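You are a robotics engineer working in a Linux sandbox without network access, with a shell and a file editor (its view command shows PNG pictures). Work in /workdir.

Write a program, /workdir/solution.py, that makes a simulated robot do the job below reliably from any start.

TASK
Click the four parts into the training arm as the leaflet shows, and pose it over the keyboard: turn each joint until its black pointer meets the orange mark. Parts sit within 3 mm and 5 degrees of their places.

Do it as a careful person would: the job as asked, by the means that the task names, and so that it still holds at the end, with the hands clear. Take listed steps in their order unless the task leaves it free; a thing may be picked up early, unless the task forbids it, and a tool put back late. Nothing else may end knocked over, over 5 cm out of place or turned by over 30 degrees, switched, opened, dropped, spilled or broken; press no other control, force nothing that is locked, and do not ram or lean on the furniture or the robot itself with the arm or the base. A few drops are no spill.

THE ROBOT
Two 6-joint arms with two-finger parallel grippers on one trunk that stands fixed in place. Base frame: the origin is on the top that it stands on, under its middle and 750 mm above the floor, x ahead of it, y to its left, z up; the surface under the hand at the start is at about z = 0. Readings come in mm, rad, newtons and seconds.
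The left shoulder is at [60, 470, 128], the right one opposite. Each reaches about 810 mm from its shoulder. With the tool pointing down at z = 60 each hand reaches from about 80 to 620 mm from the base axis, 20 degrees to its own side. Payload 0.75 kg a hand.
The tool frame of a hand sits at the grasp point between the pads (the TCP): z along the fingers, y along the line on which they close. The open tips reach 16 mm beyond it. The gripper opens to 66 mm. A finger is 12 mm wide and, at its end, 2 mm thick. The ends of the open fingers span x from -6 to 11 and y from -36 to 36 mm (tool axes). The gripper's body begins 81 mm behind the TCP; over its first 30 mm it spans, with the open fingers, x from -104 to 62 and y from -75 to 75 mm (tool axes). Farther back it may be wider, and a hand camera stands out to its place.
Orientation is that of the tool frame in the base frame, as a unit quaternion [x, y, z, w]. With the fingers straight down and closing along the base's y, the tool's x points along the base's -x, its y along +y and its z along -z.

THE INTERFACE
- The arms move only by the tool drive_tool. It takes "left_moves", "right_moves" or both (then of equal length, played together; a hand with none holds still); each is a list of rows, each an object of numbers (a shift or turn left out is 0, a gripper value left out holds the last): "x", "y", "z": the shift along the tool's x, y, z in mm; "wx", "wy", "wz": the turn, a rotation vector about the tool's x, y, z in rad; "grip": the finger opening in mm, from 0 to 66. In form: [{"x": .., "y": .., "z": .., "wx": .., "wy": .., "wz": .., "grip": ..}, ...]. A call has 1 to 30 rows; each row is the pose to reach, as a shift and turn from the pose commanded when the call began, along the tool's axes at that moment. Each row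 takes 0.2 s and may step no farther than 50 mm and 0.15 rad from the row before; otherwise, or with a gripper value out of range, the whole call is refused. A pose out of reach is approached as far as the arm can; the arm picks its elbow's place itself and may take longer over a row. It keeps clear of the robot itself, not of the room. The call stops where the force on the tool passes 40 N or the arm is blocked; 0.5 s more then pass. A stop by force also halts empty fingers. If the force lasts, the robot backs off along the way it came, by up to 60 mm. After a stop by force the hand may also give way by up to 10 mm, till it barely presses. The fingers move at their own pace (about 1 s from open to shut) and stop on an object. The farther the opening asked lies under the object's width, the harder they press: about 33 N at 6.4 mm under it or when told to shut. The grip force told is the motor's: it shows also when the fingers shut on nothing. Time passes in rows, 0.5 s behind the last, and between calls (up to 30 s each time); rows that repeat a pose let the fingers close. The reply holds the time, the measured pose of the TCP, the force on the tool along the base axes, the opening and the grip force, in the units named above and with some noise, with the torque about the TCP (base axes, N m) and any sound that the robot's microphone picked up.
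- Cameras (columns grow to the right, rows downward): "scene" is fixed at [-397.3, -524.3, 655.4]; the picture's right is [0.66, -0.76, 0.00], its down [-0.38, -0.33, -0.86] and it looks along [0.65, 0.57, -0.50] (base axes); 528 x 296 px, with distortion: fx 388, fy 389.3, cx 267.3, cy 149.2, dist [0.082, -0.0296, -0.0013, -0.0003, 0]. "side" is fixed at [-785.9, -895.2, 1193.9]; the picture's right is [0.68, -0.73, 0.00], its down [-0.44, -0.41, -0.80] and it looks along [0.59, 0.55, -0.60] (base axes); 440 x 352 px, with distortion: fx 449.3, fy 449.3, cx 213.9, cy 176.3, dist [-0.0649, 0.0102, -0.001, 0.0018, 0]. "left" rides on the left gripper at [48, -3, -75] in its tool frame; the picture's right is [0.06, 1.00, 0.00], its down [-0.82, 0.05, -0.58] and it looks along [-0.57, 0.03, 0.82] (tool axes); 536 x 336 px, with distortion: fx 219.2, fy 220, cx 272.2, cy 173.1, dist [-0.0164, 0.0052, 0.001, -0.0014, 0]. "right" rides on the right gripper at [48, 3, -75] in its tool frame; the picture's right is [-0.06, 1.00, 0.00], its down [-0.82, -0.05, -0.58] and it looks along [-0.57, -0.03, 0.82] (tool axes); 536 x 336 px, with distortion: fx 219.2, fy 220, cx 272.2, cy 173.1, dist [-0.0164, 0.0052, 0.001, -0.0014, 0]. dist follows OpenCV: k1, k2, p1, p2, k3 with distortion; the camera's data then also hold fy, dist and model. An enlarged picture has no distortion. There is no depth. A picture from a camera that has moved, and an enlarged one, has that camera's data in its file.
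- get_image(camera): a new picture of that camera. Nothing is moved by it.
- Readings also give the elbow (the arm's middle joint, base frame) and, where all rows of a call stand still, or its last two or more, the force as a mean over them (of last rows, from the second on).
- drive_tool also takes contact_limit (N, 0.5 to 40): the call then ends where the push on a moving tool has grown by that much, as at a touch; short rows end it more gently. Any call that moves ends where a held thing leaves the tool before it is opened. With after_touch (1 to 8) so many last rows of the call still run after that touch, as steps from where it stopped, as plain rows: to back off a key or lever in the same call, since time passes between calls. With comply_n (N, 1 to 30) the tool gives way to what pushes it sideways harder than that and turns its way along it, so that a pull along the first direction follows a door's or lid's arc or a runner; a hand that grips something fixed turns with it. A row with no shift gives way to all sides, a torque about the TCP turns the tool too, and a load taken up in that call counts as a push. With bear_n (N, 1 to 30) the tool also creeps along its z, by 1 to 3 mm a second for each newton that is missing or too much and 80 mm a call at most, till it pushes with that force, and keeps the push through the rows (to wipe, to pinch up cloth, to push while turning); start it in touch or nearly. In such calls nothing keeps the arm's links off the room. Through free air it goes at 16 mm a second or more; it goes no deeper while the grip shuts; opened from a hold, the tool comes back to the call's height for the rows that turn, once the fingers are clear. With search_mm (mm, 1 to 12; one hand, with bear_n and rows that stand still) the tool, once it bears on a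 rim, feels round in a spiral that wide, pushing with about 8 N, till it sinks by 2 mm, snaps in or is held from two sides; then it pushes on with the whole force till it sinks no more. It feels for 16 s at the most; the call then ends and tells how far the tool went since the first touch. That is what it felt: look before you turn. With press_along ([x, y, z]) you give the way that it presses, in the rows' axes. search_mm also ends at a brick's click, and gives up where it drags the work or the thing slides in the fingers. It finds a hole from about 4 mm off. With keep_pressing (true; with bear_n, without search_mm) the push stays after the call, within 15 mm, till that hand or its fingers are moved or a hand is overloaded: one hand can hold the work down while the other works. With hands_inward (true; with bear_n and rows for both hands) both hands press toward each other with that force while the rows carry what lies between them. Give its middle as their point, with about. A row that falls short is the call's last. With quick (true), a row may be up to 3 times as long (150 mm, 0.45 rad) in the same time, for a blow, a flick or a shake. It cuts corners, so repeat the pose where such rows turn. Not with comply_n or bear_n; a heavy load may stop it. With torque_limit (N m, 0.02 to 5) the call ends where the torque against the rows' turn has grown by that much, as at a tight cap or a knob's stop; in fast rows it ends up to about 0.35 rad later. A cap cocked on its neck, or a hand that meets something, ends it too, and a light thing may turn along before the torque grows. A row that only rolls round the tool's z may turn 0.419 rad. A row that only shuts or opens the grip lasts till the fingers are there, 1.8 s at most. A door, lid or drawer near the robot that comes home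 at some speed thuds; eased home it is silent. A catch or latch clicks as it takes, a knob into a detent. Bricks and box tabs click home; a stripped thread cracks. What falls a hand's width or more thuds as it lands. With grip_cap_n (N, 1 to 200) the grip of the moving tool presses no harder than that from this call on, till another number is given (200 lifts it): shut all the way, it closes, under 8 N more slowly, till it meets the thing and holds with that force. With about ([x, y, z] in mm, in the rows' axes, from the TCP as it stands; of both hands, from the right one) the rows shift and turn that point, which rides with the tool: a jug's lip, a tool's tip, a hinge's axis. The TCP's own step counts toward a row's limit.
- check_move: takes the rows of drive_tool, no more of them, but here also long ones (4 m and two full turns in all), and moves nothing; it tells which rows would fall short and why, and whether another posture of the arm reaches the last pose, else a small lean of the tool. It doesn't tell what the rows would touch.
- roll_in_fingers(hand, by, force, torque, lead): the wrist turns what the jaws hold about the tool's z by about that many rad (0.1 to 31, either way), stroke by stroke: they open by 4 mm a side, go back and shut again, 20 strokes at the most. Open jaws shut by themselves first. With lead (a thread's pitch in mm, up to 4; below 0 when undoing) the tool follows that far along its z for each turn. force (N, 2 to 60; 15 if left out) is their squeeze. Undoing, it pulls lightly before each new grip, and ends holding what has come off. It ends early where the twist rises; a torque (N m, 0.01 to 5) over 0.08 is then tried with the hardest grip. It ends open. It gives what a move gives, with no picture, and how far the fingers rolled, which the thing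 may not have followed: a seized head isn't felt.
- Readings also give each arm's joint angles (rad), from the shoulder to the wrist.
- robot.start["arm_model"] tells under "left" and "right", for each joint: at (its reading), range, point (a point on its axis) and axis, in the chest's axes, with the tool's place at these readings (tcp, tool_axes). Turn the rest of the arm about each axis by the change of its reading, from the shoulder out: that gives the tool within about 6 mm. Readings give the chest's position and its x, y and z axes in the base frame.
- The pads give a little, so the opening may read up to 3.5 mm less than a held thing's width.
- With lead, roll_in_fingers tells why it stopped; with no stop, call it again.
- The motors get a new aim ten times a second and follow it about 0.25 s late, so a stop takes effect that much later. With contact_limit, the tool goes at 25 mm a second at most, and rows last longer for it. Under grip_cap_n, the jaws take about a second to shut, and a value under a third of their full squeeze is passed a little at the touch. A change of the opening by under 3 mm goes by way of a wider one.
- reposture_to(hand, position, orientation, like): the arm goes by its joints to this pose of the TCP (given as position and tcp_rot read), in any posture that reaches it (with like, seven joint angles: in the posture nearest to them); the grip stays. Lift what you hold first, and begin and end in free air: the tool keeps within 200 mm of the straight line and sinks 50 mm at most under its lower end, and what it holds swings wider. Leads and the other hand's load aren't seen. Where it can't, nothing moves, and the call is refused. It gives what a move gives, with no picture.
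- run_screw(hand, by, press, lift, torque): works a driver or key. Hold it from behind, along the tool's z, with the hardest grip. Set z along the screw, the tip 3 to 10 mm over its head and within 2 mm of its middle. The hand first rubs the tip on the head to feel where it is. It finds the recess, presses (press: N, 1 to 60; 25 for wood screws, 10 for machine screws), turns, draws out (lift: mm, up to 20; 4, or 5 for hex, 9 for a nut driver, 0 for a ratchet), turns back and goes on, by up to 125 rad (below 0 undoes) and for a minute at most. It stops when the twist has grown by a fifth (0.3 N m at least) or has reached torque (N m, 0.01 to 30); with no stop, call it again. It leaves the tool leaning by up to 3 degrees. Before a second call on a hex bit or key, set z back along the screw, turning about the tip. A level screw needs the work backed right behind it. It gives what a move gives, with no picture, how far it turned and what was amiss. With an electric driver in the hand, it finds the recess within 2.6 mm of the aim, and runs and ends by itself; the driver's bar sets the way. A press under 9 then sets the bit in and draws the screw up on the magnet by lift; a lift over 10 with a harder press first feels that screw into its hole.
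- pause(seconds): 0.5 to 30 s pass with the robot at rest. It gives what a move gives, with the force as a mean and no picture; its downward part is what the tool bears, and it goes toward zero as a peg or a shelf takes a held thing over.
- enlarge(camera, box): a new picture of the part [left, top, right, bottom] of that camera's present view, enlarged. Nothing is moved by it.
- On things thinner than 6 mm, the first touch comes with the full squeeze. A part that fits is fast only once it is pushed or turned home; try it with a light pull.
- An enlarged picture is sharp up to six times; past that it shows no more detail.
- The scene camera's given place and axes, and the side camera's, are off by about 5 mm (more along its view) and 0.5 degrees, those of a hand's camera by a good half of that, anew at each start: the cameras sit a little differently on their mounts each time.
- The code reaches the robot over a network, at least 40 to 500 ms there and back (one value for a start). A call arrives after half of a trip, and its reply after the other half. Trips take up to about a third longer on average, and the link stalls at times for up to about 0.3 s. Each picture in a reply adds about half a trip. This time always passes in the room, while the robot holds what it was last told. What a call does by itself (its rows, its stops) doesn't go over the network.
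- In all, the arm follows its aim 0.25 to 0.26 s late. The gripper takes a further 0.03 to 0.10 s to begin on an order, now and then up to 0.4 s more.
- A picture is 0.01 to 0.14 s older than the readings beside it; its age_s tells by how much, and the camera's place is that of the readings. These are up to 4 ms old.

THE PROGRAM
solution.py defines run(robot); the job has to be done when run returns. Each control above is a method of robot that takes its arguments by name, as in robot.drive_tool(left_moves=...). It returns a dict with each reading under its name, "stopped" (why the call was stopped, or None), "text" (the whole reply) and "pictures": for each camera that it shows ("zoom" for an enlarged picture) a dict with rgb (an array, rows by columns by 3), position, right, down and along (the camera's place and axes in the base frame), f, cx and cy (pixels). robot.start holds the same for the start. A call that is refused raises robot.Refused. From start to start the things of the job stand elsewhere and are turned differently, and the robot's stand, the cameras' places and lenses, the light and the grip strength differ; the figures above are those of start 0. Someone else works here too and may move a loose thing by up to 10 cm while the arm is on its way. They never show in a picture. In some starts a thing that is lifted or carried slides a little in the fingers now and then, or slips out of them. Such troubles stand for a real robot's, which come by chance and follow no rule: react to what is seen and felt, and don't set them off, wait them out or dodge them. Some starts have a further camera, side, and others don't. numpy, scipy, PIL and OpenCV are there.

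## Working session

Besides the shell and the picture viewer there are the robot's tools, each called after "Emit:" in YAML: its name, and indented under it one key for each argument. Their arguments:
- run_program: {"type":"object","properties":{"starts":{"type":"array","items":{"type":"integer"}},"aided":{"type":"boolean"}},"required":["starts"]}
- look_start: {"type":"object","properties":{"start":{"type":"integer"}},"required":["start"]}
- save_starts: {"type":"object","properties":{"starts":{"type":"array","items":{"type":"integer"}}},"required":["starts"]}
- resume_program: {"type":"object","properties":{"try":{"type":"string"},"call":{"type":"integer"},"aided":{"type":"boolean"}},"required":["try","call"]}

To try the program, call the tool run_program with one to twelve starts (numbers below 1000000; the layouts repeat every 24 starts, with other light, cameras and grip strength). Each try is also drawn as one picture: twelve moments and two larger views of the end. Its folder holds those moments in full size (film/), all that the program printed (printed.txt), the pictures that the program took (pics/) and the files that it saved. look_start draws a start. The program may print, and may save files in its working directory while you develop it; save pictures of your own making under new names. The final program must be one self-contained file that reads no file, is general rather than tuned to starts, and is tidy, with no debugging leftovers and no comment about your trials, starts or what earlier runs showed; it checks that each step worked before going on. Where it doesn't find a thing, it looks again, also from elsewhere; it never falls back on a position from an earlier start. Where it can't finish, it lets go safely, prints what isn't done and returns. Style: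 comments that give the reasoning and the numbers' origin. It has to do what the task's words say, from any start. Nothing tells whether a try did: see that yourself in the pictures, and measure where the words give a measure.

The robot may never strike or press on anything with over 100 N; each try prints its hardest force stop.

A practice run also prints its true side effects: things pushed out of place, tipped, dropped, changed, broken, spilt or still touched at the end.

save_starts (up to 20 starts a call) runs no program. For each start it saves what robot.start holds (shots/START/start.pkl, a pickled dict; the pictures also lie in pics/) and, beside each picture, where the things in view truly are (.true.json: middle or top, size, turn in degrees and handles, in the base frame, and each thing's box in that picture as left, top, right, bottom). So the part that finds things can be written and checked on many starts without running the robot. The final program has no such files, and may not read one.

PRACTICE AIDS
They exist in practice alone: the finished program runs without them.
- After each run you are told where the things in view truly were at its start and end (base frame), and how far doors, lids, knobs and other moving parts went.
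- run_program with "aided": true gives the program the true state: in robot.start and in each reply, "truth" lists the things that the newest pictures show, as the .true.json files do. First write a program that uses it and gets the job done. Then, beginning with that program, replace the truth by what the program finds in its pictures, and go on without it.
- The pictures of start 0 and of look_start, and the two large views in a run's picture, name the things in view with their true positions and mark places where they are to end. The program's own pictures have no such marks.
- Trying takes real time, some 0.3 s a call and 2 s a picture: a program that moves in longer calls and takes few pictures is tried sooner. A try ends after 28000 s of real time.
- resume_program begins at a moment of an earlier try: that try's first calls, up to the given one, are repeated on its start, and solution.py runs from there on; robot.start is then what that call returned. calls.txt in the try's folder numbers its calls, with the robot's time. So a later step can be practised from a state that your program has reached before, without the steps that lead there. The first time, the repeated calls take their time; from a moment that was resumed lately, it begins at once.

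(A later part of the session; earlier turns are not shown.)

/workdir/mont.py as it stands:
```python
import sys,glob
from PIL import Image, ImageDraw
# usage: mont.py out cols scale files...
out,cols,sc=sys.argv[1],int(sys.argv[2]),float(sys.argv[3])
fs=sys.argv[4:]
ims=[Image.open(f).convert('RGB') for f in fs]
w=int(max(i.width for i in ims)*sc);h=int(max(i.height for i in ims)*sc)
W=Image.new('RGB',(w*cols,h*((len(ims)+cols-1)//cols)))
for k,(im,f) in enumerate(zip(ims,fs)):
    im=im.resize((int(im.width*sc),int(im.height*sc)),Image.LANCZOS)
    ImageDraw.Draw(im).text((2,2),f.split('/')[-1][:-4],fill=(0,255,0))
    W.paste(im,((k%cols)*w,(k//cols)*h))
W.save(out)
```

```bash
cd /workdir && cat src/90_run.py dev.py; cat lay.py; cat ob.py; cat last.sh
```

```text
def run(robot):
    job = Job(robot)
    radio, battery, lamp, stylus = job.parts
    steps = [("finding the training arm and its marks", job.get_bearings),
             ("finding the parts", lambda: [job.find(part) for part in (stylus, lamp, radio, battery)])]
    steps += [("clicking in the " + part.name, lambda part=part: job.click_in(part)) for part in (radio, battery)]
    steps += [("turning the " + name, lambda joint=joint: job.turn_to_mark(joint)) for joint, name in enumerate(JOINTS)]
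    for part in (lamp, stylus):
        steps += [("clicking in the " + part.name, lambda part=part: job.click_in(part)),
                  ("bringing the pointers back to their marks", lambda: (job.see_arm(), job.turn_to_mark(3)))]
    for k, (_, step) in enumerate(steps):
        try:
            step()
        except (Stuck, robot.Refused) as trouble:
            print("Not done: %s (%s)." % ("; ".join(name for name, _ in steps[k:]), trouble))
            return
    print("Done.")

import pickle,time,os
from PIL import Image
np.set_printoptions(precision=1,suppress=True,linewidth=170)
TRUTH={}
LOG=open('log.txt','w')
def log(*a):
    LOG.write(" ".join(map(str,a))+"\n"); LOG.flush()
def draw(P,things,sc=1):
    im=cv2.resize(np.uint8(P.rgb),None,fx=sc,fy=sc,interpolation=cv2.INTER_CUBIC)
    for shapes,pose in things:
        for s in shapes:
            if not s.colour: continue
            X,out=P.outline(s,pose)
            if not len(X): continue
            ok=P.visible(apply(pose,X),things,s); px=P.project(apply(pose,X))[ok]
            for u in px: cv2.circle(im,tuple(int(k) for k in np.round(((u+.5)*sc-.5)*16)),11,(0,255,255),-1,cv2.LINE_AA,4)
    return im
NFIT=[0]; NCALL=[0]; NOW=[0]
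_fit=fit
def fit(scene,start,spread,reaches=(12,6,3,2),centre=None):
    import sys
    x,sh=_fit(scene,start,spread,reaches,centre); NFIT[0]+=1
    f=sys._getframe(1); who=f.f_code.co_name
    while who in('refine','fit_part','<genexpr>','<listcomp>','<lambda>'): f=f.f_back; who=f.f_code.co_name
    V=scene(x)[-4:]
    Image.fromarray(np.hstack([np.pad(draw(p,t),((0,336-p.rgb.shape[0]),(0,0),(0,0))) for p,t in V])).save('f%03d_%s.jpg'%(NFIT[0],who),quality=88)
    y=np.array(x)
    if len(y)==6: y[3:]=np.degrees(y[3:])
    log('  f%03d %s %.2f'%(NFIT[0],who,sh),np.round(y[14:] if len(y)>14 else y,2).tolist(),[p.number for p,_ in V])
    return x,sh
_pi=Picture.__init__; NPIC=[0]; PICS=[]
def _p(self,shot,hand):
    _pi(self,shot,hand); NPIC[0]+=1; self.number=NPIC[0]
    if KEEP: pickle.dump(dict(shot=shot,read=hand.read,opening=hand.opening,shoulder=hand.shoulder,told=hand.told_shoulder,offsets=hand.offsets,mount=hand.mount,hold=hand.hold),open('p%03d.pkl'%self.number,'wb'))
Picture.__init__=_p; KEEP=True
class Spy:
    def __init__(s,robot): s.r=robot; s.start=robot.start; s.Refused=robot.Refused; s.take(robot.start)
    def take(s,r):
        for t in r.get('truth') or []: TRUTH[t['name']]=t
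        NOW[0]=r.get('time_s',NOW[0])
        for l in r.get('text','').split('\n'):
            if 'heard' in l: log('   ** t%.1f'%NOW[0],l)
        if r.get('stopped'): log('   ** t%.1f stopped'%NOW[0],r['stopped'])
    def __getattr__(s,k):
        def call(**a):
            NCALL[0]+=1; r=getattr(s.r,k)(**a); s.take(r); return r
        return call
def tr(*names):
    return ' '.join('%s %s%s'%(t['name'].split()[-1],t['centre'] if 'now' not in t else '',[t[k] for k in ('yaw','tilt','now') if k in t]) for t in TRUTH.values() if any(n in t['name'] for n in names))
def show(v):
    if isinstance(v,Part): return v.name.split()[0]
    if isinstance(v,np.ndarray) and v.shape==(4,4): return '%s y%.1f t%.1f'%(v[:3,3],heading(v),np.degrees(np.arccos(np.clip(v[2,2],-1,1))))
    if isinstance(v,(np.ndarray,)): return str(v) if v.size<8 else '..'
    if isinstance(v,(list,tuple)): return '('+', '.join(map(show,v))+')' if len(v)<5 else '..'
    if isinstance(v,(float,np.floating)): return '%.2f'%v
    return str(v) if isinstance(v,(int,str,bool,np.bool_,np.integer,type(None))) else '.'
def trace(cls,name,after=None):
    f=getattr(cls,name)
    def g(self,*a,**k):
        c0=NCALL[0]
        try: r=f(self,*a,**k)
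        except Stuck as e:
            log('%s%s c%d-%d t%.0f STUCK %s'%(name,show(a),c0,NCALL[0],NOW[0],e)); raise
        log('%s%s c%d-%d t%.0f ->'%(name,show(a),c0,NCALL[0],NOW[0]),show(r),after(self,*a) if after else '')
        return r
    setattr(cls,name,g)
trace(Bench,'get_bearings',lambda b:'%s %s marks %s | %s'%(show(b.plate),b.angles,b.marks,tr('training')))
trace(Bench,'rough_angles'); trace(Bench,'read_mark'); trace(Bench,'likely_places')
trace(Bench,'see_arm',lambda b:'%s | %s'%(b.angles,tr('training')))
trace(Bench,'survey',lambda b:show(b.rack))
trace(Bench,'identify',lambda b,p,_:'%s | %s'%(show(p.pose),tr(p.name)))
_fs=find_slab
def find_slab(*a):
    r=_fs(*a); log('  slab',show(r)); return r
for n in ('swing','plan','free_spot','pick','put','press_in','drop_in','inspect','free_hand','press_home','click_in','release'):
    trace(Job,n,lambda b,*a:'hand %s g%.1f'%(show(b.hand.pose),b.hand.opening))
trace(Job,'check_hold',lambda b:show(b.hand.hold))

def state(b):
    h=b.hand
    return dict(cal=(h.shoulder,h.offsets,h.mount),b={k:getattr(b,k) for k in ('plate','angles','marks','rack','end')},parts=[{k:getattr(p,k) for k in ('pose','lost','seated','clicked')} for p in b.parts])
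def checkpoint(cls,name):
    f=getattr(cls,name)
    def g(self,*a,**k):
        if not self.hand.part and self.marks is not None: pickle.dump(state(self),open('state%d.pkl'%NCALL[0],'wb'))
        return f(self,*a,**k)
    setattr(cls,name,g)
for n in ('bring','turn_to_mark','press_home','inspect','see_arm'): checkpoint(Job,n)
def restore(robot,run,call):
    import glob
    d=pickle.load(open(glob.glob('/workdir/runs/%s/state%d.pkl'%(run,call))[0],'rb')); NCALL[0]=call
    robot=Spy(robot); s0=pickle.load(open('/workdir/shots/%d/start.pkl'%int(run.split('start')[1]),'rb')) if 'arm_model' not in robot.start else None
    if s0: robot.start=dict(robot.start,arm_model=s0['arm_model'])
    if 'left_position' not in robot.start: robot.start=dict(robot.start,**{k:v for k,v in robot.pause(seconds=.5).items() if k.startswith(('left','right','chest'))})
    b=Job(robot); b.hand.shoulder,b.hand.offsets,b.hand.mount=d['cal']; b.__dict__.update(d['b'])
    for p,v in zip(b.parts,d['parts']): p.__dict__.update(v)
    return b
_run=run
def run(robot):
    t0=time.time(); global print
    _print=print; print=log
    try: _run(Spy(robot))
    finally: print=_print; log('real %.0f s'%(time.time()-t0),tr('training','radio','battery','lamp','stylus'))
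import json,glob,pickle,numpy as np
for n in sorted(map(int,[p.split('/')[-1] for p in glob.glob('shots/*')])):
    T={}
    for f in glob.glob('shots/%d/pics/*.true.json'%n):
        for t in json.load(open(f))['things']: T[t['name']]=t
    s=pickle.load(open('shots/%d/start.pkl'%n,'rb'))
    y0=[t['pivot'][1] for k,t in T.items() if k in('training arm shoulder','training arm turret')]
    y0=y0[0] if y0 else round(T['mouse']['centre'][1]+265)
    o='%2d y0=%3d '%(n,y0)
    for k in ('battery pack','radio receiver','signal lamp','stylus'):
        t=T.get(k); o+=' %s '%k[:3]+('(%4d,%4d) z%2d a%4d t%2d'%(t['centre'][0],t['centre'][1],t['foot_top_z'][0],t['yaw'],t['tilt']) if t else '?'.ljust(26))
    print(o,'L',np.int32(s['left_position']),'R',np.int32(s['right_position']),[T[k]['now'] for k in T if k.startswith('training arm') and 'now' in T[k]])
"offline bench from a run's pictures"
from vl import *
def load(run,ns):
    run=glob.glob('/workdir/runs/%s*'%run)[0]
    b=Bench.__new__(Bench); b.parts=kit(); b.plate=b.angles=b.rack=b.end=None; b.overview=[]
    d0=ld(run+'/p001.pkl'); h=b.hand=FH(d0['mount']); h.told_shoulder=d0['told']; P=[]
    for n in ns:
        d=ld(run+'/p%03d.pkl'%n); h.shoulder,h.offsets,h.mount,h.opening,h.hold=d['shoulder'],d['offsets'],d['mount'],d['opening'],d['hold']
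        h.joints=inverse(d['read'],h.told_shoulder)[0]+h.offsets
        p=Picture(d['shot'],h); p.raw=d['shot']['rgb']; p.hold=d['hold']; P.append(p)
    return b,P
#!/bin/bash
ls -d /workdir/runs/* | tail -${1:-1} | head -1
```

View /workdir/start0/pics/000_scene.png

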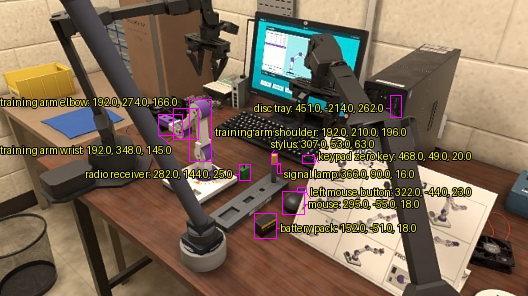

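```bash
cd /workdir && python3 lay.py; ls $(./last.sh) | head -30; sed -n '1,$p' $(./last.sh)/log.txt | cut -c1-170 | head -170
```

```text
 0 y0=210  bat ( 152, -51) z 0 a  -7 t 0 rad ( 282, 144) z 0 a 177 t 0 sig ( 366,  90) z 0 a  40 t 0 sty ( 307,  53) z20 a   2 t 0 L [320 319 270] R [350 -41 215] [45.0, -45.0, 0.0]
 1 y0=260  bat (  85,  19) z 0 a  80 t 0 rad ( 311, 175) z 0 a 167 t 0 sig ( 261, 154) z 0 a-104 t 0 sty ( 306,  90) z20 a   1 t 0 L [269 378 322] R [ 394 -471  202] [45.0, 2.5, -36.9]
 2 y0=210  bat ( 109, -31) z 0 a 110 t 0 rad ( 359, 228) z 0 a -42 t 0 sig ( 347, 166) z 0 a  80 t 0 sty ( 330,  55) z20 a   0 t 0 L [273 369 326] R [286 -15 216] [-45.0, 45.0, 0.0]
 3 y0=160  bat ( 154,  -9) z 7 a   2 t 0 rad ( 321, 142) z 0 a  67 t 0 sig ( 203,-105) z 0 a-101 t 0 sty ( 336,  -2) z20 a   2 t 0 L [283 212 311] R [347 -55 215] [0.0, 45.0, -45.0]
 5 y0=210  bat ( 158,  72) z 7 a  -5 t 0 rad ( 198, -23) z 0 a 128 t 0 sig ( 389, -41) z 0 a 128 t 0 sty ( 340,  57) z20 a  -5 t 0 L [389 288 247] R [344 -77 216] [45.0, 0.0, -45.0]
 6 y0=210  bat ( 114, -48) z 0 a -50 t 0 rad ( 386,  34) z 0 a-119 t 0 sig ( 335, 118) z 0 a-100 t 0 sty ( 320,  43) z20 a  -1 t 0 L [335 299 275] R [347 -67 215] [45.0, 0.0, -45.0]
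 7 y0=260  bat (  92,  23) z 0 a -26 t 0 rad ( 348, 179) z 0 a -24 t 0 sig ( 385,  72) z 0 a -36 t 0 sty ( 330, 105) z20 a   0 t 0 L [372 370 260] R [ 395 -471  253] [45.0, 2.5, -38.4]
 8 y0=160  bat ( 119, -82) z 0 a-171 t 0 rad ( 378, 101) z 0 a-152 t 0 sig ( 283,  99) z 0 a 115 t 0 sty ( 305,  28) z20 a   2 t 0 L [327 261 265] R [285 -33 238] [45.0, 0.0, -45.0, 90.0]
 9 y0=260  bat (  57, 116) z 0 a -76 t 0 rad ( 293, 245) z 0 a-126 t 0 sig ( 350, 245) z 0 a  -1 t 0 sty ( 334, 122) z20 a  -2 t 0 L [360 390 312] R [ 394 -472  201] [45.0, 2.5, -39.2]
10 y0=210  bat (  67, -70) z 0 a 112 t 0 rad ( 303, 183) z 0 a  33 t 0 sig ( 383,  19) z 0 a 159 t 0 sty ( 297,  51) z20 a   4 t 0 L [311 280 338] R [347 -67 215] [0.0, 45.0, -45.0]
11 y0=210  bat ( 145,  52) z 7 a   2 t 0 rad ( 204, -57) z 0 a 159 t 0 sig ( 288, 222) z 0 a  69 t 0 sty ( 327,  58) z20 a   2 t 0 L [322 365 291] R [304 -27 243] [-45.0, 45.0, 0.0]
12 y0=210  bat ( 112, -49) z 0 a -81 t 0 rad ( 388,  10) z 0 a  36 t 0 sig ( 371, 241) z 0 a -49 t 0 sty ( 330,  55) z20 a   0 t 0 L [316 310 324] R [351 -33 215] [45.0, 0.0, -45.0]
14 y0=210  bat ( 107, -43) z 0 a  -4 t90 rad ( 318, 191) z 0 a  45 t 0 sig ( 389,  38) z 0 a-140 t 0 sty ( 320,  37) z20 a   0 t 0 L [313 277 281] R [350 -39 215] [0.0, 45.0, -45.0]
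15 y0=160  bat ( 113,-106) z 0 a  -2 t 0 rad ( 205,  52) z 0 a 166 t 0 sig ( 373, 150) z 0 a 106 t 0 sty ( 344,  -1) z20 a  -1 t 0 L [331 256 280] R [338 -97 216] [45.0, 0.0, -45.0]
16 y0=210  bat ( 110, -82) z 0 a  80 t 0 rad ( 390, 144) z 0 a 119 t 0 sig ( 347,  11) z 0 a  63 t 0 sty ( 318,  68) z20 a   0 t 0 L [290 202 309] R [351 -52 216] [0.0, 45.0, -45.0]
17 y0=210  bat (  41,  96) z 0 a  20 t 0 rad ( 331, 199) z 0 a  22 t 0 sig ( 354, 132) z 0 a 154 t 0 sty ( 330,  55) z20 a   0 t 0 L [272 317 325] R [ 394 -471  202] [45.0, 0.0, -45.0]
18 y0=210  bat ( 193, -55) z 0 a -13 t 0 rad ( 304, 138) z 0 a-110 t 0 sig ( 375, 115) z 0 a-177 t 0 sty ( 296,  51) z20 a   2 t 0 L [310 280 337] R [286 -13 215] [0.0, 45.0, -45.0]
19 y0=210  bat (  99, -36) z 0 a -34 t 0 rad ( 295, 136) z 0 a 123 t 0 sig ( 340, 147) z 0 a 169 t 0 sty ( 315,  57) z20 a  -1 t 0 L [376 438 243] R [286 -13 215] [-45.0, 0.0]
20 y0=160  bat ( 177,  22) z 7 a  -2 t 0 rad ( 300, 123) z 0 a   7 t 0 sig ( 206,-100) z 0 a  55 t 0 sty ( 359,  15) z20 a  -2 t 0 L [339 245 260] R [ 333 -110  216] [45.0, 0.0, -45.0]
21 y0=210  bat ( 195, -35) z 0 a -91 t 0 rad ( 222,  52) z 7 a  12 t 0 sig ( 272,   4) z-4 a   5 t91 sty ( 328,  74) z20 a  12 t 0 L [318 271 303] R [350 -40 215] [0.0, 45.0, -45.0]
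22 y0=260  bat ( 146,  -7) z 0 a-103 t 0 rad ( 288, 229) z 0 a   5 t 0 sig ( 270,  60) z 0 a  17 t 0 sty ( 330, 105) z20 a   0 t 0 L [290 444 276] R [ 396 -470  268] [-37.5, 45.0, 2.5]
23 y0=160  bat ( 146,  -7) z 7 a  -2 t 0 rad ( 274, 111) z 0 a  95 t 0 sig ( 387, 116) z 0 a-177 t 0 sty ( 328, -12) z20 a  -2 t 0 L [356 298 257] R [352 -31 215] [-45.0, 45.0, 0.0]
28 y0=210  bat ( 191, -65) z 0 a-166 t 0 rad ( 386, 176) z 0 a-140 t 0 sig ( 279, 171) z 0 a -91 t 0 sty ( 326,  38) z20 a  -4 t 0 L [270 229 331] R [350 -37 215] [0.0, 45.0, -45.0]
calls.txt
f001_calibrate.jpg
f002_fit_angles.jpg
f003_calibrate.jpg
f004_calibrate.jpg
f005_calibrate.jpg
f006_survey.jpg
f007_identify.jpg
f008_identify.jpg
f009_identify.jpg
f010_identify.jpg
f011_identify.jpg
f012_identify.jpg
f013_identify.jpg
f014_identify.jpg
f015_identify.jpg
f016_identify.jpg
f017_identify.jpg
f018_identify.jpg
f019_identify.jpg
f020_identify.jpg
f021_identify.jpg
f022_identify.jpg
f023_identify.jpg
f024_identify.jpg
f025_identify.jpg
f026_identify.jpg
f027_identify.jpg
f028_identify.jpg
f029_identify.jpg
  slab ([129. 126.   0.] y-27.0 t0.0, 0.20)
  slab ([174. 201.   0.] y0.0 t0.0, 0.38)
  slab ([159. 204.   0.] y0.0 t0.0, 0.37)
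  slab ([171. 213.   0.] y-3.0 t0.0, 0.29)
  f001 calibrate 0.79 [163.7, 210.9, -0.0] [1, 2, 3, 4]
rough_angles((., ., ., .)) c15-15 t36 -> (90.00, 0.00, 45.00, -45.00) 
  f002 fit_angles 0.72 [89.76, -0.79, 45.54, -44.24] [1, 2, 3, 4]
  f003 calibrate 0.83 [164.13, 209.82, -0.36, 89.96, -0.1, 45.11, -44.57] [1, 2, 3, 4]
  f004 calibrate 0.85 [164.72, 209.64, -0.38, 90.25, -0.19, 44.88, -44.22] [5, 6, 7, 8]
  f005 calibrate 0.82 [164.51, 209.74, -0.14, 90.18, -0.21, 45.07, -44.53] [9, 10, 11, 12]
read_mark(0, ..) c39-39 t100 -> 15.00 
read_mark(1, ..) c39-39 t100 -> 60.00 
read_mark(2, ..) c39-39 t100 -> -45.00 
read_mark(3, ..) c39-39 t100 -> -15.00 
get_bearings() c2-39 t100 -> None [164.5 209.7   0. ] y-0.1 t0.0 [ 90.2  -0.2  45.1 -44.5] marks [ 15.  60. -45. -15.] | elbow [45.0] wrist [-45.0] shoulder [0.0] leaflet
  slab ([204.  51.   0.] y3.0 t0.0, 0.45)
  f006 survey 0.87 [-3.66, -0.89, 0.0, 0.0, 0.04, -1.64] [15, 16, 17, 18]
survey() c39-54 t139 -> None [200.4  49.9   0. ] y1.4 t0.0
likely_places(stylus) c54-54 t139 -> ([300.  54.  95.], [141. -42.  20.], [387.  45.  20.], [186. -12.  95.]) 
  f007 identify 1.00 [-0.65, -0.13, -0.15, -0.16, 0.05, -0.71] [19, 20]
  f008 identify 0.12 [2.7, -0.13, -0.06, -0.31, -0.14, -3.67] [19, 20]
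  f009 identify 0.82 [0.12, -0.56, -0.36, 0.3, 0.2, 0.71] [19, 20, 21]
  f010 identify 0.82 [0.12, -0.56, -0.36, 0.3, 0.2, 0.71] [19, 20, 21]
  f011 identify 0.82 [0.12, -0.56, -0.36, 0.3, 0.2, 0.71] [19, 20, 21]
identify(stylus, [300.  54.  95.]) c54-61 t164 -> True [300.6  52.   19.5] y24.0 t0.3 | stylus [307.0, 53.0, 63.0][2.0, 0]
likely_places(signal) c61-61 t164 -> ([360.  90.  20.]) 
  f012 identify 0.79 [-0.44, -1.44, -0.76, -0.5, -0.27, -16.43] [22, 23]
  f013 identify 0.13 [2.66, 1.58, 1.91, 2.31, -1.74, -6.03] [22, 23]
  f014 identify 0.10 [-1.65, 5.26, -0.55, -0.57, -1.49, -1.2] [22, 23]
  f015 identify 0.85 [-0.15, 0.11, 0.05, -0.66, 1.01, -10.88] [22, 23, 24]
  f016 identify 0.74 [-0.1, 0.12, -0.0, -0.51, 0.39, 1.61] [22, 23, 24]
  f017 identify 0.86 [-0.16, 0.11, 0.05, -0.42, 1.36, 17.95] [22, 23, 24]
identify(signal, [360.  90.  20.]) c61-67 t181 -> True [359.1  88.3  -0.7] y127.5 t1.4 | lamp [366.0, 90.0, 16.0][40.0, 0]
likely_places(radio) c67-67 t181 -> ([276. 144.  20.]) 
  f018 identify 0.99 [0.05, 0.68, -0.09, -0.05, -0.14, -3.31] [25, 26]
  f019 identify 0.23 [-0.45, 0.47, 1.2, 1.32, -2.74, 5.89] [25, 26]
  f020 identify 0.45 [0.0, 0.41, 2.81, 2.13, -3.92, 1.81] [25, 26]
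  f021 identify 0.92 [0.05, 0.02, -0.09, 0.49, 0.3, -0.02] [25, 26, 27]
  f022 identify 0.92 [0.04, 0.02, -0.08, 0.48, 0.39, -29.98] [25, 26, 27]
  f023 identify 0.92 [0.05, 0.02, -0.09, 0.48, 0.19, 29.93] [25, 26, 27]
identify(radio, [276. 144.  20.]) c67-76 t208 -> True [276.  143.3  -0.2] y-3.3 t0.5 | receiver [282.0, 144.0, 25.0][177.0, 0]
likely_places(battery) c76-76 t208 -> ([141. -42.  35.], [417. 159.  35.], [105.  48.  20.], [195.  51.  20.]) 
  f024 identify 0.60 [0.2, -0.73, -0.84, 0.42, 0.16, 4.68] [28, 29]
  f025 identify 0.23 [3.5, -2.42, 0.24, -0.15, -2.29, 6.29] [28, 29]
  f026 identify 0.23 [0.03, -0.82, 2.72, 5.69, -5.36, 4.3] [28, 29]
  f027 identify 0.22 [1.55, 4.66, -0.11, 7.21, 0.21, 3.79] [28, 29]
  f028 identify 0.60 [0.76, 0.02, 0.34, 0.0, -0.07, 0.24] [28, 29, 30]
  f029 identify 0.53 [0.88, -0.07, 0.34, -0.1, -0.19, -28.98] [28, 29, 30]
  f030 identify 0.60 [0.74, 0.02, 0.34, 0.09, -0.26, 30.19] [28, 29, 30]
identify(battery, [141. -42.  35.]) c76-84 t236 -> True [144.9 -51.6  -0.5] y172.9 t0.4 | pack [152.0, -51.0, 18.0][-7.0, 0]
plan(radio) c84-84 t236 -> (67, None) hand [146.3  10.4  96.2] y89.7 t144.7 g65.8
  f031 pick 0.95 [0.16, -0.46, -0.16, -0.29, 0.03, -0.04] [31]
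  f032 check_hold 0.97 [-0.04, -0.03, 0.25, 0.18, 0.08, -0.16] [32]
  f033 check_hold 0.97 [-0.16, -0.03, 0.48, 0.18, 0.18, -0.15] [32]
check_hold() c100-101 t265 -> None [-3.8  0.1 32.5] y90.0 t165.0
pick(radio, 67) c84-101 t265 -> True hand [274.6 141.7  87.4] y86.6 t163.4 g29.0
  f034 check_hold 0.54 [0.92, 0.53, 0.25, -0.69, 0.22, -0.84] [33]
  f035 check_hold 0.59 [-0.25, 0.21, 2.0, -0.08, 0.35, -0.45] [33]
check_hold() c103-104 t272 -> None [-2.8  0.9 32.7] y89.1 t165.2
   ** t282.1 heard: snap
   ** t282.1 stopped stopped in row 3 (left hand): it sank and bears again, or is held from two sides; the commanded pose is now the measured one
release() c109-111 t286 -> None hand [109.7 171.4  77.7] y-1.4 t164.9 g38.8
press_in(radio, [0. 0. 0.] y180.0 t0.0) c101-111 t286 -> None hand [109.7 171.4  77.7] y-1.4 t164.9 g38.8
  f036 inspect 0.59 [-0.05, 0.31, 0.22, -0.09, 0.1, -0.85] [34, 35]
  f037 inspect 0.27 [-0.45, -0.39, 1.76, 18.25, 2.95, -1.37] [34, 35]
inspect(radio) c111-117 t301 -> 0.22 hand [104.8 129.4 111.9] y-104.9 t148.8 g65.9
click_in(radio) c84-117 t301 -> None hand [104.8 129.4 111.9] y-104.9 t148.8 g65.9
plan(battery) c117-117 t301 -> (65, None) hand [104.8 129.4 111.9] y-104.9 t148.8 g65.9
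  f038 pick 0.62 [-0.27, 1.63, -0.17, 0.56, -0.08, -0.2] [36]
pick(battery, 65) c117-121 t311 -> False hand [146.9 -45.8  75.9] y-96.8 t160.4 g61.5
  f039 identify 0.71 [-0.11, 0.18, 0.19, 0.24, 0.05, 4.76] [37, 38]
  f040 identify 0.36 [2.32, -0.92, 1.01, -1.73, 0.69, 4.62] [37, 38]
  f041 identify 0.23 [0.33, 0.07, 0.29, -2.53, 3.19, 2.87] [37, 38]
  f042 identify 0.15 [1.68, 6.61, 0.27, 10.93, 0.18, 2.57] [37, 38]
  f043 identify 0.69 [0.04, -0.01, -0.12, 0.02, 0.09, 0.0] [37, 38, 39]
  f044 identify 0.70 [0.04, -0.01, -0.13, -0.03, 0.22, -29.99] [37, 38, 39]
  f045 identify 0.70 [0.04, -0.02, -0.12, 0.05, -0.03, 29.99] [37, 38, 39]
identify(battery, [145.  -51.7  17.5]) c121-129 t336 -> True [144.8 -51.5   0.1] y172.8 t0.3 | pack [152.0, -51.0, 18.0][-7.0, 0]
plan(battery) c129-129 t336 -> (65, None) hand [148.8  11.   98. ] y90.3 t145.4 g65.5
  f046 pick 0.60 [-0.16, 1.3, -0.55, 0.7, -0.08, 0.01] [40]
pick(battery, 65) c129-134 t350 -> False hand [146.  -46.1  77.8] y-96.8 t160.3 g62.0
  f047 identify 0.71 [-0.03, 0.12, 0.02, 0.2, 0.33, 4.56] [41, 42]
  f048 identify 0.31 [2.1, -1.21, 0.57, -3.11, 1.54, 4.38] [41, 42]
  f049 identify 0.22 [-1.33, -1.78, -0.43, -3.22, 3.02, -8.98] [41, 42]
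  f050 identify 0.15 [1.24, 6.05, -0.26, 9.91, -1.17, 4.36] [41, 42]
  f051 identify 0.72 [-0.16, -0.1, -0.2, -0.31, -0.2, 0.1] [41, 42, 43]
  f052 identify 0.72 [-0.15, -0.07, -0.2, -0.37, -0.17, -29.86] [41, 42, 43]
  f053 identify 0.71 [-0.16, -0.11, -0.22, -0.18, -0.19, 30.04] [41, 42, 43]
identify(battery, [144.9 -51.5  18.1]) c134-142 t372 -> True [144.7 -51.5  -0.2] y172.7 t0.1 | pack [152.0, -51.0, 18.0][-7.0, 0]
plan(battery) c142-142 t372 -> (65, None) hand [147.9   9.9  97.7] y90.4 t145.0 g65.8
  f054 pick 0.49 [0.09, 1.28, -0.4, 0.52, -0.07, -0.01] [44]
pick(battery, 65) c142-146 t384 -> False hand [145.3 -47.5  78.9] y-97.0 t159.9 g61.9
  f055 identify 0.71 [-0.26, -0.13, -0.22, 0.29, 0.15, 4.72] [45, 46]
  f056 identify 0.30 [1.12, -0.66, 0.5, -1.42, 0.89, 4.53] [45, 46]
  f057 identify 0.23 [-1.13, -1.42, 0.52, -2.13, 3.73, -8.58] [45, 46]
  f058 identify 0.15 [1.0, 6.61, -0.02, 10.44, -0.42, 3.48] [45, 46]
  f059 identify 0.65 [0.18, -0.16, -0.27, -0.24, 0.01, -0.0] [45, 46, 47]
  f060 identify 0.65 [0.21, -0.17, -0.28, -0.29, 0.03, -29.93] [45, 46, 47]
  f061 identify 0.65 [0.16, -0.15, -0.25, -0.13, 0.0, 29.92] [45, 46, 47]
identify(battery, [144.7 -51.5  17.8]) c146-154 t406 -> True [144.6 -51.8  -0.5] y172.8 t0.1 | pack [152.0, -51.0, 18.0][-7.0, 0]
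plan(battery) c154-154 t406 -> (65, None) hand [142.6  10.5  96.6] y89.7 t145.0 g66.0
  f062 pick 0.54 [-0.06, 1.16, -0.09, -0.01, -0.0, -0.15] [48]
pick(battery, 65) c154-159 t421 -> False hand [145.2 -43.9  74.4] y-96.8 t160.7 g61.9
  f063 identify 0.71 [0.24, 0.38, 0.01, 0.33, 0.19, 4.66] [49, 50]
  f064 identify 0.34 [2.59, -0.73, 0.99, -2.17, 0.66, 4.63] [49, 50]
  f065 identify 0.22 [-0.87, -2.9, 0.09, -2.74, 3.33, -9.32] [49, 50]
  f066 identify 0.15 [2.11, 6.64, 0.06, 11.1, 0.89, 1.6] [49, 50]
  f067 identify 0.70 [-0.22, -0.09, 0.05, -0.37, -0.17, 0.1] [49, 50, 51]
  f068 identify 0.70 [-0.21, -0.08, 0.04, -0.37, -0.11, -29.84] [49, 50, 51]
  f069 identify 0.70 [-0.22, -0.11, 0.04, -0.3, -0.16, 30.05] [49, 50, 51]
identify(battery, [144.6 -51.8  17.5]) c159-167 t443 -> True [144.6 -51.5   0.1] y172.8 t0.1 | pack [152.0, -51.0, 18.0][-7.0, 0]
plan(battery) c167-167 t443 -> (65, None) hand [148.9   8.5 104.8] y90.1 t143.9 g66.0
  f070 pick 0.52 [-0.02, 1.06, -0.52, -0.05, 0.01, -0.03] [52]
pick(battery, 65) c167-173 t459 -> False hand [145.1 -43.3  75. ] y-97.0 t160.6 g62.0
  f071 identify 0.71 [0.11, -0.1, -0.48, 0.28, -0.02, 4.76] [53, 54]
  f072 identify 0.36 [4.11, -2.71, 0.17, -1.39, 0.84, 4.45] [53, 54]
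  f073 identify 0.19 [-0.16, -0.15, 0.03, -1.23, 1.66, -7.74] [53, 54]
  f074 identify 0.15 [0.74, 4.73, 0.37, 8.98, 0.42, 2.95] [53, 54]
  f075 identify 0.71 [0.07, -0.02, 0.01, -0.11, 0.03, 0.05] [53, 54, 55]
  f076 identify 0.71 [0.07, -0.01, 0.01, -0.1, 0.14, -29.93] [53, 54, 55]
  f077 identify 0.71 [0.06, -0.02, 0.01, -0.1, -0.08, 30.03] [53, 54, 55]
identify(battery, [144.7 -51.5  18.1]) c173-181 t482 -> True [144.8 -51.6  -0.5] y172.8 t0.2 | pack [152.0, -51.0, 18.0][-7.0, 0]
plan(battery) c181-181 t482 -> (65, None) hand [148.9  10.4  96.8] y90.6 t145.2 g65.9
  f078 pick 0.61 [0.04, 1.4, -0.21, 0.77, -0.1, -0.12] [56]
  f079 check_hold 0.58 [-0.45, -0.12, -0.13, 0.13, -0.32, 0.08] [57]
  f080 check_hold 0.57 [-0.56, -0.13, -0.28, 0.17, -1.17, 0.13] [57]
check_hold() c196-197 t513 -> None [-3.3 -0.3 29.9] y90.0 t160.3
pick(battery, 65) c181-197 t513 -> True hand [144.2 -39.1  78.6] y-97.5 t163.0 g49.1
  f081 check_hold 0.41 [0.22, 0.21, -0.46, -0.17, -0.02, -0.14] [58]
  f082 check_hold 0.41 [0.3, 0.22, -0.62, -0.15, -0.13, -0.12] [58]
check_hold() c200-201 t526 -> None [-3.1 -0.  29.4] y89.9 t160.3
   ** t539.5 heard: snap
   ** t539.5 stopped stopped in row 3 (left hand): it sank and bears again, or is held from two sides; the commanded pose is now the measured one
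release() c204-206 t543 -> None hand [105.7 248.3  83.6] y-0.1 t159.3 g59.4
press_in(battery, [0. 0. 0.] y180.0 t0.0) c197-206 t543 -> None hand [105.7 248.3  83.6] y-0.1 t159.3 g59.4
  f083 inspect 0.55 [0.01, 0.26, 0.66, -0.36, -1.73, 0.12] [59, 60]
  f084 inspect 0.55 [0.77, 1.75, -3.74, -0.36, 10.2, 0.08] [59, 60]
inspect(battery) c206-211 t557 -> 0.68 hand [ 92.2 213.9 109. ] y-121.2 t148.7 g65.9
click_in(battery) c117-211 t557 -> None hand [ 92.2 213.9 109. ] y-121.2 t148.7 g65.9
   ** t577.3 heard: click, click, click, click
   ** t578.5 heard: click
swing(.., [ 15.   -0.2  45.1 -44.5]) c211-227 t588 -> None hand [272.3 233.6 192.2] y-165.7 t168.6 g54.1
  f085 fit_angles 0.69 [14.83, 0.78, 44.99, -44.01] [61, 62]
see_arm() c227-232 t601 -> None [ 14.8   0.8  45.  -44. ] | elbow [45.0] wrist [-44.8] shoulder [0.4] leaflet [265.0, -285.0, 115.0][-90.0, 0] turret [15.2] arm [170.0, 2
   ** t617.8 heard: click, click, click, click
   ** t619.8 heard: click, click
swing(.., [ 15.   60.  -14.2 -44. ]) c232-248 t630 -> None hand [388.4 268.2 124.8] y-163.7 t167.6 g54.0
  f086 fit_angles 0.69 [15.05, 60.66, -15.3, -44.23] [63, 64]
see_arm() c248-254 t643 -> None [ 15.   60.7 -15.3 -44.2] | elbow [-15.2] wrist [-45.0] shoulder [60.5] leaflet [265.0, -285.0, 115.0][-90.0, 0] turret [15.3] arm [170.0,
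   ** t657.1 heard: click
   ** t658.9 heard: click
swing(.., [ 15.   60.  -45.  -44.2]) c254-264 t664 -> None hand [393.5 267.8 184. ] y-164.7 t160.8 g54.4
  f087 fit_angles 0.78 [14.99, 59.32, -43.31, -44.63] [65, 66]
see_arm() c264-269 t673 -> None [ 15.   59.3 -43.3 -44.6] | elbow [-44.3] wrist [-44.7] shoulder [59.7] leaflet [265.0, -285.0, 115.0][-90.0, 0] turret [15.3] arm [170.0,
swing(.., [ 15.   60.  -45.  -44.6]) c269-283 t696 -> None hand [411.  271.8 191.1] y-165.0 t179.8 g53.9
  f088 fit_angles 0.75 [14.98, 59.99, -44.58, -44.64] [67, 68]
see_arm() c283-288 t706 -> None [ 15.   60.  -44.6 -44.6] | elbow [-44.9] wrist [-44.8] shoulder [60.0] leaflet [265.0, -285.0, 115.0][-90.0, 0] turret [15.3] arm [170.0,
   ** t726.6 heard: click
   ** t730.3 heard: click
swing(.., [ 15.  60. -45. -15.]) c288-301 t734 -> None hand [470.8 339.8 136.2] y-0.0 t89.3 g33.4
  f089 fit_angles 0.75 [15.02, 59.66, -44.22, -15.17] [69, 70]
see_arm() c301-307 t748 -> None [ 15.   59.7 -44.2 -15.2] | elbow [-44.8] wrist [-15.7] shoulder [59.8] leaflet [265.0, -285.0, 115.0][-90.0, 0] turret [15.3] arm [170.0,
plan(signal) c307-307 t748 -> (504, None) hand [293.8 288.3 299.3] y164.8 t154.0 g66.2
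  f090 pick 0.82 [0.13, -0.32, 0.1, 0.1, -0.08, 0.0] [71]
  f091 check_hold 0.87 [0.11, 0.2, 0.14, 0.44, 0.25, -0.43] [72]
  f092 check_hold 0.89 [0.01, 0.19, 0.37, 0.44, 0.45, -0.42] [72]
check_hold() c322-323 t777 -> None [ 2.9 -0.1 26.8] y-90.5 t179.2
pick(signal, 504) c307-323 t777 -> True hand [354.3  91.   74.9] y37.3 t178.0 g17.9
  f093 see_end 0.97 [-0.38, -0.05, -0.24, -0.0, -0.69, 0.22] [73, 74]
  f094 check_hold 0.76 [-0.02, 0.01, 0.08, -0.1, 0.07, -0.43] [75]
```

```bash
cd /workdir && R=$(./last.sh); sed -n '/^plan(signal/,$p' $R/log.txt | cut -c1-170; python3 mont.py v/a.png 2 1 $R/f038_pick.jpg $R/f079_check_hold.jpg $R/f081_check_hold.jpg $R/f034_check_hold.jpg; python3 mont.py v/b.png 1 1 $R/f036_inspect.jpg $R/f083_inspect.jpg $R/f024_identify.jpg; cat vl.py
```

```text
plan(signal) c307-307 t748 -> (504, None) hand [293.8 288.3 299.3] y164.8 t154.0 g66.2
  f090 pick 0.82 [0.13, -0.32, 0.1, 0.1, -0.08, 0.0] [71]
  f091 check_hold 0.87 [0.11, 0.2, 0.14, 0.44, 0.25, -0.43] [72]
  f092 check_hold 0.89 [0.01, 0.19, 0.37, 0.44, 0.45, -0.42] [72]
check_hold() c322-323 t777 -> None [ 2.9 -0.1 26.8] y-90.5 t179.2
pick(signal, 504) c307-323 t777 -> True hand [354.3  91.   74.9] y37.3 t178.0 g17.9
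  f093 see_end 0.97 [-0.38, -0.05, -0.24, -0.0, -0.69, 0.22] [73, 74]
  f094 check_hold 0.76 [-0.02, 0.01, 0.08, -0.1, 0.07, -0.43] [75]
  f095 check_hold 0.77 [-0.11, 0.01, 0.3, -0.05, 0.14, -0.4] [75]
check_hold() c327-328 t782 -> None [ 2.9 -0.1 26.9] y-90.9 t179.3
  f096 see_end 0.89 [0.02, -0.31, 0.6, -0.01, -0.08, -0.02] [76]
  f097 see_end 0.89 [-0.05, 0.05, 0.01, -0.01, -0.08, 0.01] [77]
  f098 see_end 0.92 [-0.02, -0.02, 0.05, -0.0, 0.0, -0.04] [78]
  f099 see_end 0.89 [0.1, -0.07, 0.13, 0.01, 0.06, 0.03] [79]
   miss [-0.27, 0.04, -2.84]
release() c342-344 t806 -> None hand [454.6 281.8 197.9] y13.8 t179.6 g27.9
drop_in(signal, [0. 0. 0.] y90.0 t0.0) c323-344 t806 -> None hand [454.6 281.8 197.9] y13.8 t179.6 g27.9
  f100 see_end 0.81 [0.59, 0.24, 0.97, -0.03, 1.4, -0.16] [80, 81]
  f101 inspect 0.83 [-0.1, 0.07, -0.04, 0.93, -1.49, 0.03] [80, 81]
  f102 inspect 0.83 [2.13, 0.56, 0.39, 4.13, -12.8, 0.04] [80, 81]
inspect(signal) c344-349 t817 -> -0.03 hand [420.6 283.3 224. ] y-179.7 t150.3 g65.8
  f103 see_end 0.98 [-0.48, -0.33, -1.69, -0.01, -1.09, 0.34] [82]
   ** t847.7 heard: snap
press_home(signal, -0.03) c349-367 t850 -> None hand [455.4 283.6 211.4] y14.8 t179.6 g0.1
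  f104 see_end 0.82 [0.32, 0.22, -0.51, -0.03, 0.82, -0.26] [83, 84]
  f105 inspect 0.82 [-0.2, 0.01, -0.69, 0.32, -0.6, 0.03] [83, 84]
  f106 inspect 0.81 [2.05, -0.54, -0.28, -2.56, -11.68, 0.04] [83, 84]
inspect(signal) c367-371 t860 -> -0.69 hand [419.1 282.5 229.5] y-179.4 t148.9 g66.0
click_in(signal) c307-371 t860 -> None hand [419.1 282.5 229.5] y-179.4 t148.9 g66.0
  f107 fit_angles 0.74 [14.94, 60.09, -44.31, -15.21] [85, 86]
see_arm() c371-376 t871 -> None [ 14.9  60.1 -44.3 -15.2] | elbow [-44.8] wrist [-15.6] shoulder [60.1] leaflet [265.0, -285.0, 115.0][-90.0, 0] turret [15.3] arm [170.0,
plan(stylus) c376-376 t871 -> (360, None) hand [413.8 356.9 300.4] y74.9 t153.8 g66.0
  f108 pick 1.00 [-0.04, 0.62, -0.1, 0.01, -0.07, -0.01] [87]
  f109 check_hold 0.76 [-0.07, 0.19, 0.22, 0.3, 0.71, 0.02] [88]
  f110 check_hold 0.78 [-0.64, 0.18, 1.23, 0.25, 1.43, 0.03] [88]
check_hold() c394-395 t913 -> None [ 3.5 -0.5 78.5] y-120.3 t179.2
pick(stylus, 360) c376-395 t913 -> True hand [301.2  57.9 159. ] y-96.3 t178.2 g13.9
  f111 see_end 0.94 [-0.7, 0.17, -0.54, -0.0, -0.58, 0.36] [89, 90]
  f112 check_hold 0.86 [-0.01, 0.03, 0.18, -0.24, 0.09, 0.02] [91]
  f113 check_hold 0.86 [-0.32, 0.0, 0.75, -0.26, 0.38, 0.0] [91]
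check_hold() c402-403 t931 -> None [ 3.5 -0.2 78.7] y-120.2 t179.2
  f114 see_end 1.00 [0.0, -0.18, 0.15, -0.0, -0.1, -0.01] [92]
  f115 see_end 0.98 [0.27, 0.11, -0.4, -0.0, -0.06, 0.16] [93]
  f116 see_end 0.98 [-0.27, -0.24, 0.03, 0.02, 0.18, -0.07] [94]
  f117 see_end 0.98 [0.02, -0.06, -0.39, 0.0, 0.08, 0.01] [95]
  f118 see_end 0.96 [-0.1, -0.75, -0.04, 0.01, 0.23, -0.14] [96]
  f119 see_end 0.95 [0.15, -0.04, -0.92, -0.0, 0.21, -0.08] [97]
  f120 see_end 0.94 [0.09, -0.15, -0.79, 0.04, 0.17, -0.15] [98]
   miss [0.87, 0.29, -51.79]
release() c439-441 t990 -> None hand [478.5 286.4 193.5] y15.1 t179.4 g23.8
drop_in(stylus, [0. 0. 0.] y120.0 t0.0) c395-441 t990 -> None hand [478.5 286.4 193.5] y15.1 t179.4 g23.8
  f121 see_end 0.77 [0.58, -0.59, 0.44, 0.07, 0.97, -0.07] [99, 100]
  f122 inspect 0.88 [-0.19, -0.38, 2.06, 0.14, -0.51, 0.01] [99, 100]
  f123 inspect 0.55 [-0.74, 5.31, 3.8, -3.4, -1.52, 0.03] [99, 100]
inspect(stylus) c441-447 t1005 -> 2.06 hand [468.5 211.8 184.4] y74.0 t120.4 g65.9
  f124 see_end 0.99 [-0.44, 0.87, -0.93, -0.01, 0.21, 0.18] [101]
   ** t1027.6 heard: snap
press_home(stylus, 2.06) c447-461 t1030 -> None hand [482.2 288.3 213.4] y14.7 t180.0 g0.3
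  f125 see_end 0.81 [0.49, -1.14, 0.25, 0.07, 0.02, 0.0] [102, 103]
  f126 inspect 0.91 [-0.25, -0.07, 0.68, 0.15, -0.37, 0.11] [102, 103]
  f127 inspect 0.57 [-0.27, 3.25, 2.35, 0.94, 3.21, 0.04] [102, 103]
inspect(stylus) c461-467 t1045 -> 0.68 hand [469.2 210.9 183.8] y75.4 t120.7 g66.1
click_in(stylus) c376-467 t1045 -> None hand [469.2 210.9 183.8] y75.4 t120.7 g66.1
  f128 fit_angles 0.67 [14.73, 60.34, -43.8, -14.55] [104, 105]
see_arm() c467-472 t1058 -> None [ 14.7  60.3 -43.8 -14.5] | elbow [-44.5] wrist [-14.8] shoulder [60.6] leaflet [265.0, -285.0, 115.0][-90.0, 0] turret [15.3] arm [170.0
Done.
real 836 s pack [120.0, 246.0, 32.0][90.0, 2] receiver [120.0, 168.0, 39.0][89.0, 0] lamp [465.0, 283.0, 145.0][15.0, 1] stylus [492.0, 290.0, 122.0][115.0, 1] elbow [-44
"offline helpers for the vision code"
import glob,pickle,sys
from PIL import Image
exec(''.join(open(f).read() for f in sorted(glob.glob('/workdir/src/*.py'))))
np.set_printoptions(precision=2,suppress=True,linewidth=170)
def ld(f): return pickle.load(open(f,'rb'))
NOM=frame(np.array([[0.06,1,0],[-0.82,0.05,-0.58],[-0.57,0.03,0.82]]).T,(48,-3,-75))
class FH:
    def __init__(s,mount,shoulder=(60,470,128.)): s.offsets=np.zeros(6); s.mount=mount.copy(); s.nominal=mount.copy(); s.shoulder=s.told_shoulder=shift(*shoulder); s.told_mount=mount.copy(); s.pictures=[]; s.part=None
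def pic(p,h):
    h.joints=inverse(p['read'],h.told_shoulder)[0]+h.offsets; h.opening=p['opening']
    P=Picture(p,h); P.opening=p['opening']; P.raw=p['rgb']; P.tag=p.get('tag'); P.truth=p.get('truth'); return P
def dataset(run):
    D=ld('/workdir/runs/%s/data.pkl'%run); s=D['start']
    M=D['mount']; u,_,vt=np.linalg.svd(M[:3,:3]); M[:3,:3]=u@vt
    h=FH(M,np.add(s['arm_model']['left']['point'][1],s['chest position']))
    return D,h,{p['tag']:pic(p,h) for p in D['data']}
def draw(P,things,sc=2,edges=0,crop=None):
    im=cv2.resize(P.raw,None,fx=sc,fy=sc,interpolation=cv2.INTER_CUBIC)
    for shapes,pose in things:
        for s in shapes:
            X,out=P.outline(s,pose)
            if not len(X): continue
            ok=P.visible(apply(pose,X),things,s); px=P.project(apply(pose,X))[ok]; out=out[ok]
            for u in px: cv2.circle(im,tuple(int(k) for k in np.round(((u+.5)*sc-.5)*16)),12,(0,255,255) if s.colour else (0,120,255),-1,cv2.LINE_AA,4)
            if edges and s.colour and len(px):
                w,c=P.edges(px,out,s.colour,edges)
                for u,cc in zip(px+w[:,None]*out,c):
                    if cc>.3: cv2.circle(im,tuple(int(k) for k in np.round(((u+.5)*sc-.5)*16)),8,(255,0,0),-1,cv2.LINE_AA,4)
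    if crop is not None:
        u,v,w,hh=[int(k*sc) for k in crop]; im=np.pad(im,((hh,hh),(w,w),(0,0)))[v+hh//2:v+hh//2+hh,u+w//2:u+w//2+w]
    return im
def sheet(ims,cols,f='/workdir/v/a.png',sc=1):
    h=max(i.shape[0] for i in ims); w=max(i.shape[1] for i in ims)
    W=np.zeros((h*((len(ims)+cols-1)//cols),w*cols,3),np.uint8)
    for k,i in enumerate(ims): W[k//cols*h:k//cols*h+i.shape[0],k%cols*w:k%cols*w+i.shape[1]]=i
    if sc!=1: W=cv2.resize(W,None,fx=sc,fy=sc,interpolation=cv2.INTER_AREA)
    Image.fromarray(W).save(f)
def fitdims(scene,x,spread,reaches=(4,3,2,2,2),verbose=True):
    "like fit, but the shapes may change with the numbers (same count and order of points)"
    x=np.array(x,float); c=x.copy(); spread=np.array(spread,float)
    for reach in reaches:
        found=[]
        for i,(P,things) in enumerate(scene(x)):
            for j,(shapes,pose) in enumerate(things):
                for k,s in enumerate(shapes):
                    if not s.colour: continue
                    X,out=P.outline(s,pose)
                    if not len(X): continue
                    keep=s.points; n=len(keep)
                    pix=P.project(apply(pose,keep)); a=cv2.convexHull(np.float32(pix),returnPoints=False).ravel(); b=np.roll(a,-1)
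                    L=norm(pix[b]-pix[a],axis=1)+1e-9; e=np.cumsum(L); way=np.arange(2,e[-1],4.); kk=np.searchsorted(e,way); back=((e[kk]-way)/L[kk])[:,None]
                    ok=P.visible(apply(pose,X),things,s)
                    if not ok.any(): continue
                    px=P.project(apply(pose,X[ok])); w,cl=P.edges(px,out[ok],s.colour,reach)
                    found.append((i,j,k,a[kk][ok],b[kk][ok],back[ok],out[ok],px+w[:,None]*out[ok],cl))
        def misses(x):
            V=scene(x); r=[]
            for i,j,k,a,b,t,out,edge,cl in found:
                sh,pose=V[i][1][j]; p=sh[k].points
                r.append(((V[i][0].project(apply(pose,t*p[a]+(1-t)*p[b]))-edge)*out).sum(1))
            return np.concatenate(r)
        cl=np.concatenate([f[-1] for f in found]); m=misses(x); scale=max(reach/4,.6)
        J=np.array([misses(x+d)-m for d in np.diag(spread*1e-3)]).T*1e3; st=np.zeros(len(x))
        for sw in range(6):
            w=cl/(1+((m+J@st)/(scale*(1+4*.4**sw)))**2)/(7*scale**2); H=J.T*w@J+np.eye(len(x))
            st=-np.linalg.solve(H,J.T@(w*m)+(x-c)/spread)
        x=x+st*spread; m=misses(x)
    if verbose: print('share %.2f median %.2f'%(np.mean(cl*(abs(m)<1.5)),np.median(abs(m[cl>.5]))))
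    return x,np.sqrt(np.diag(inv(H)))*spread
```

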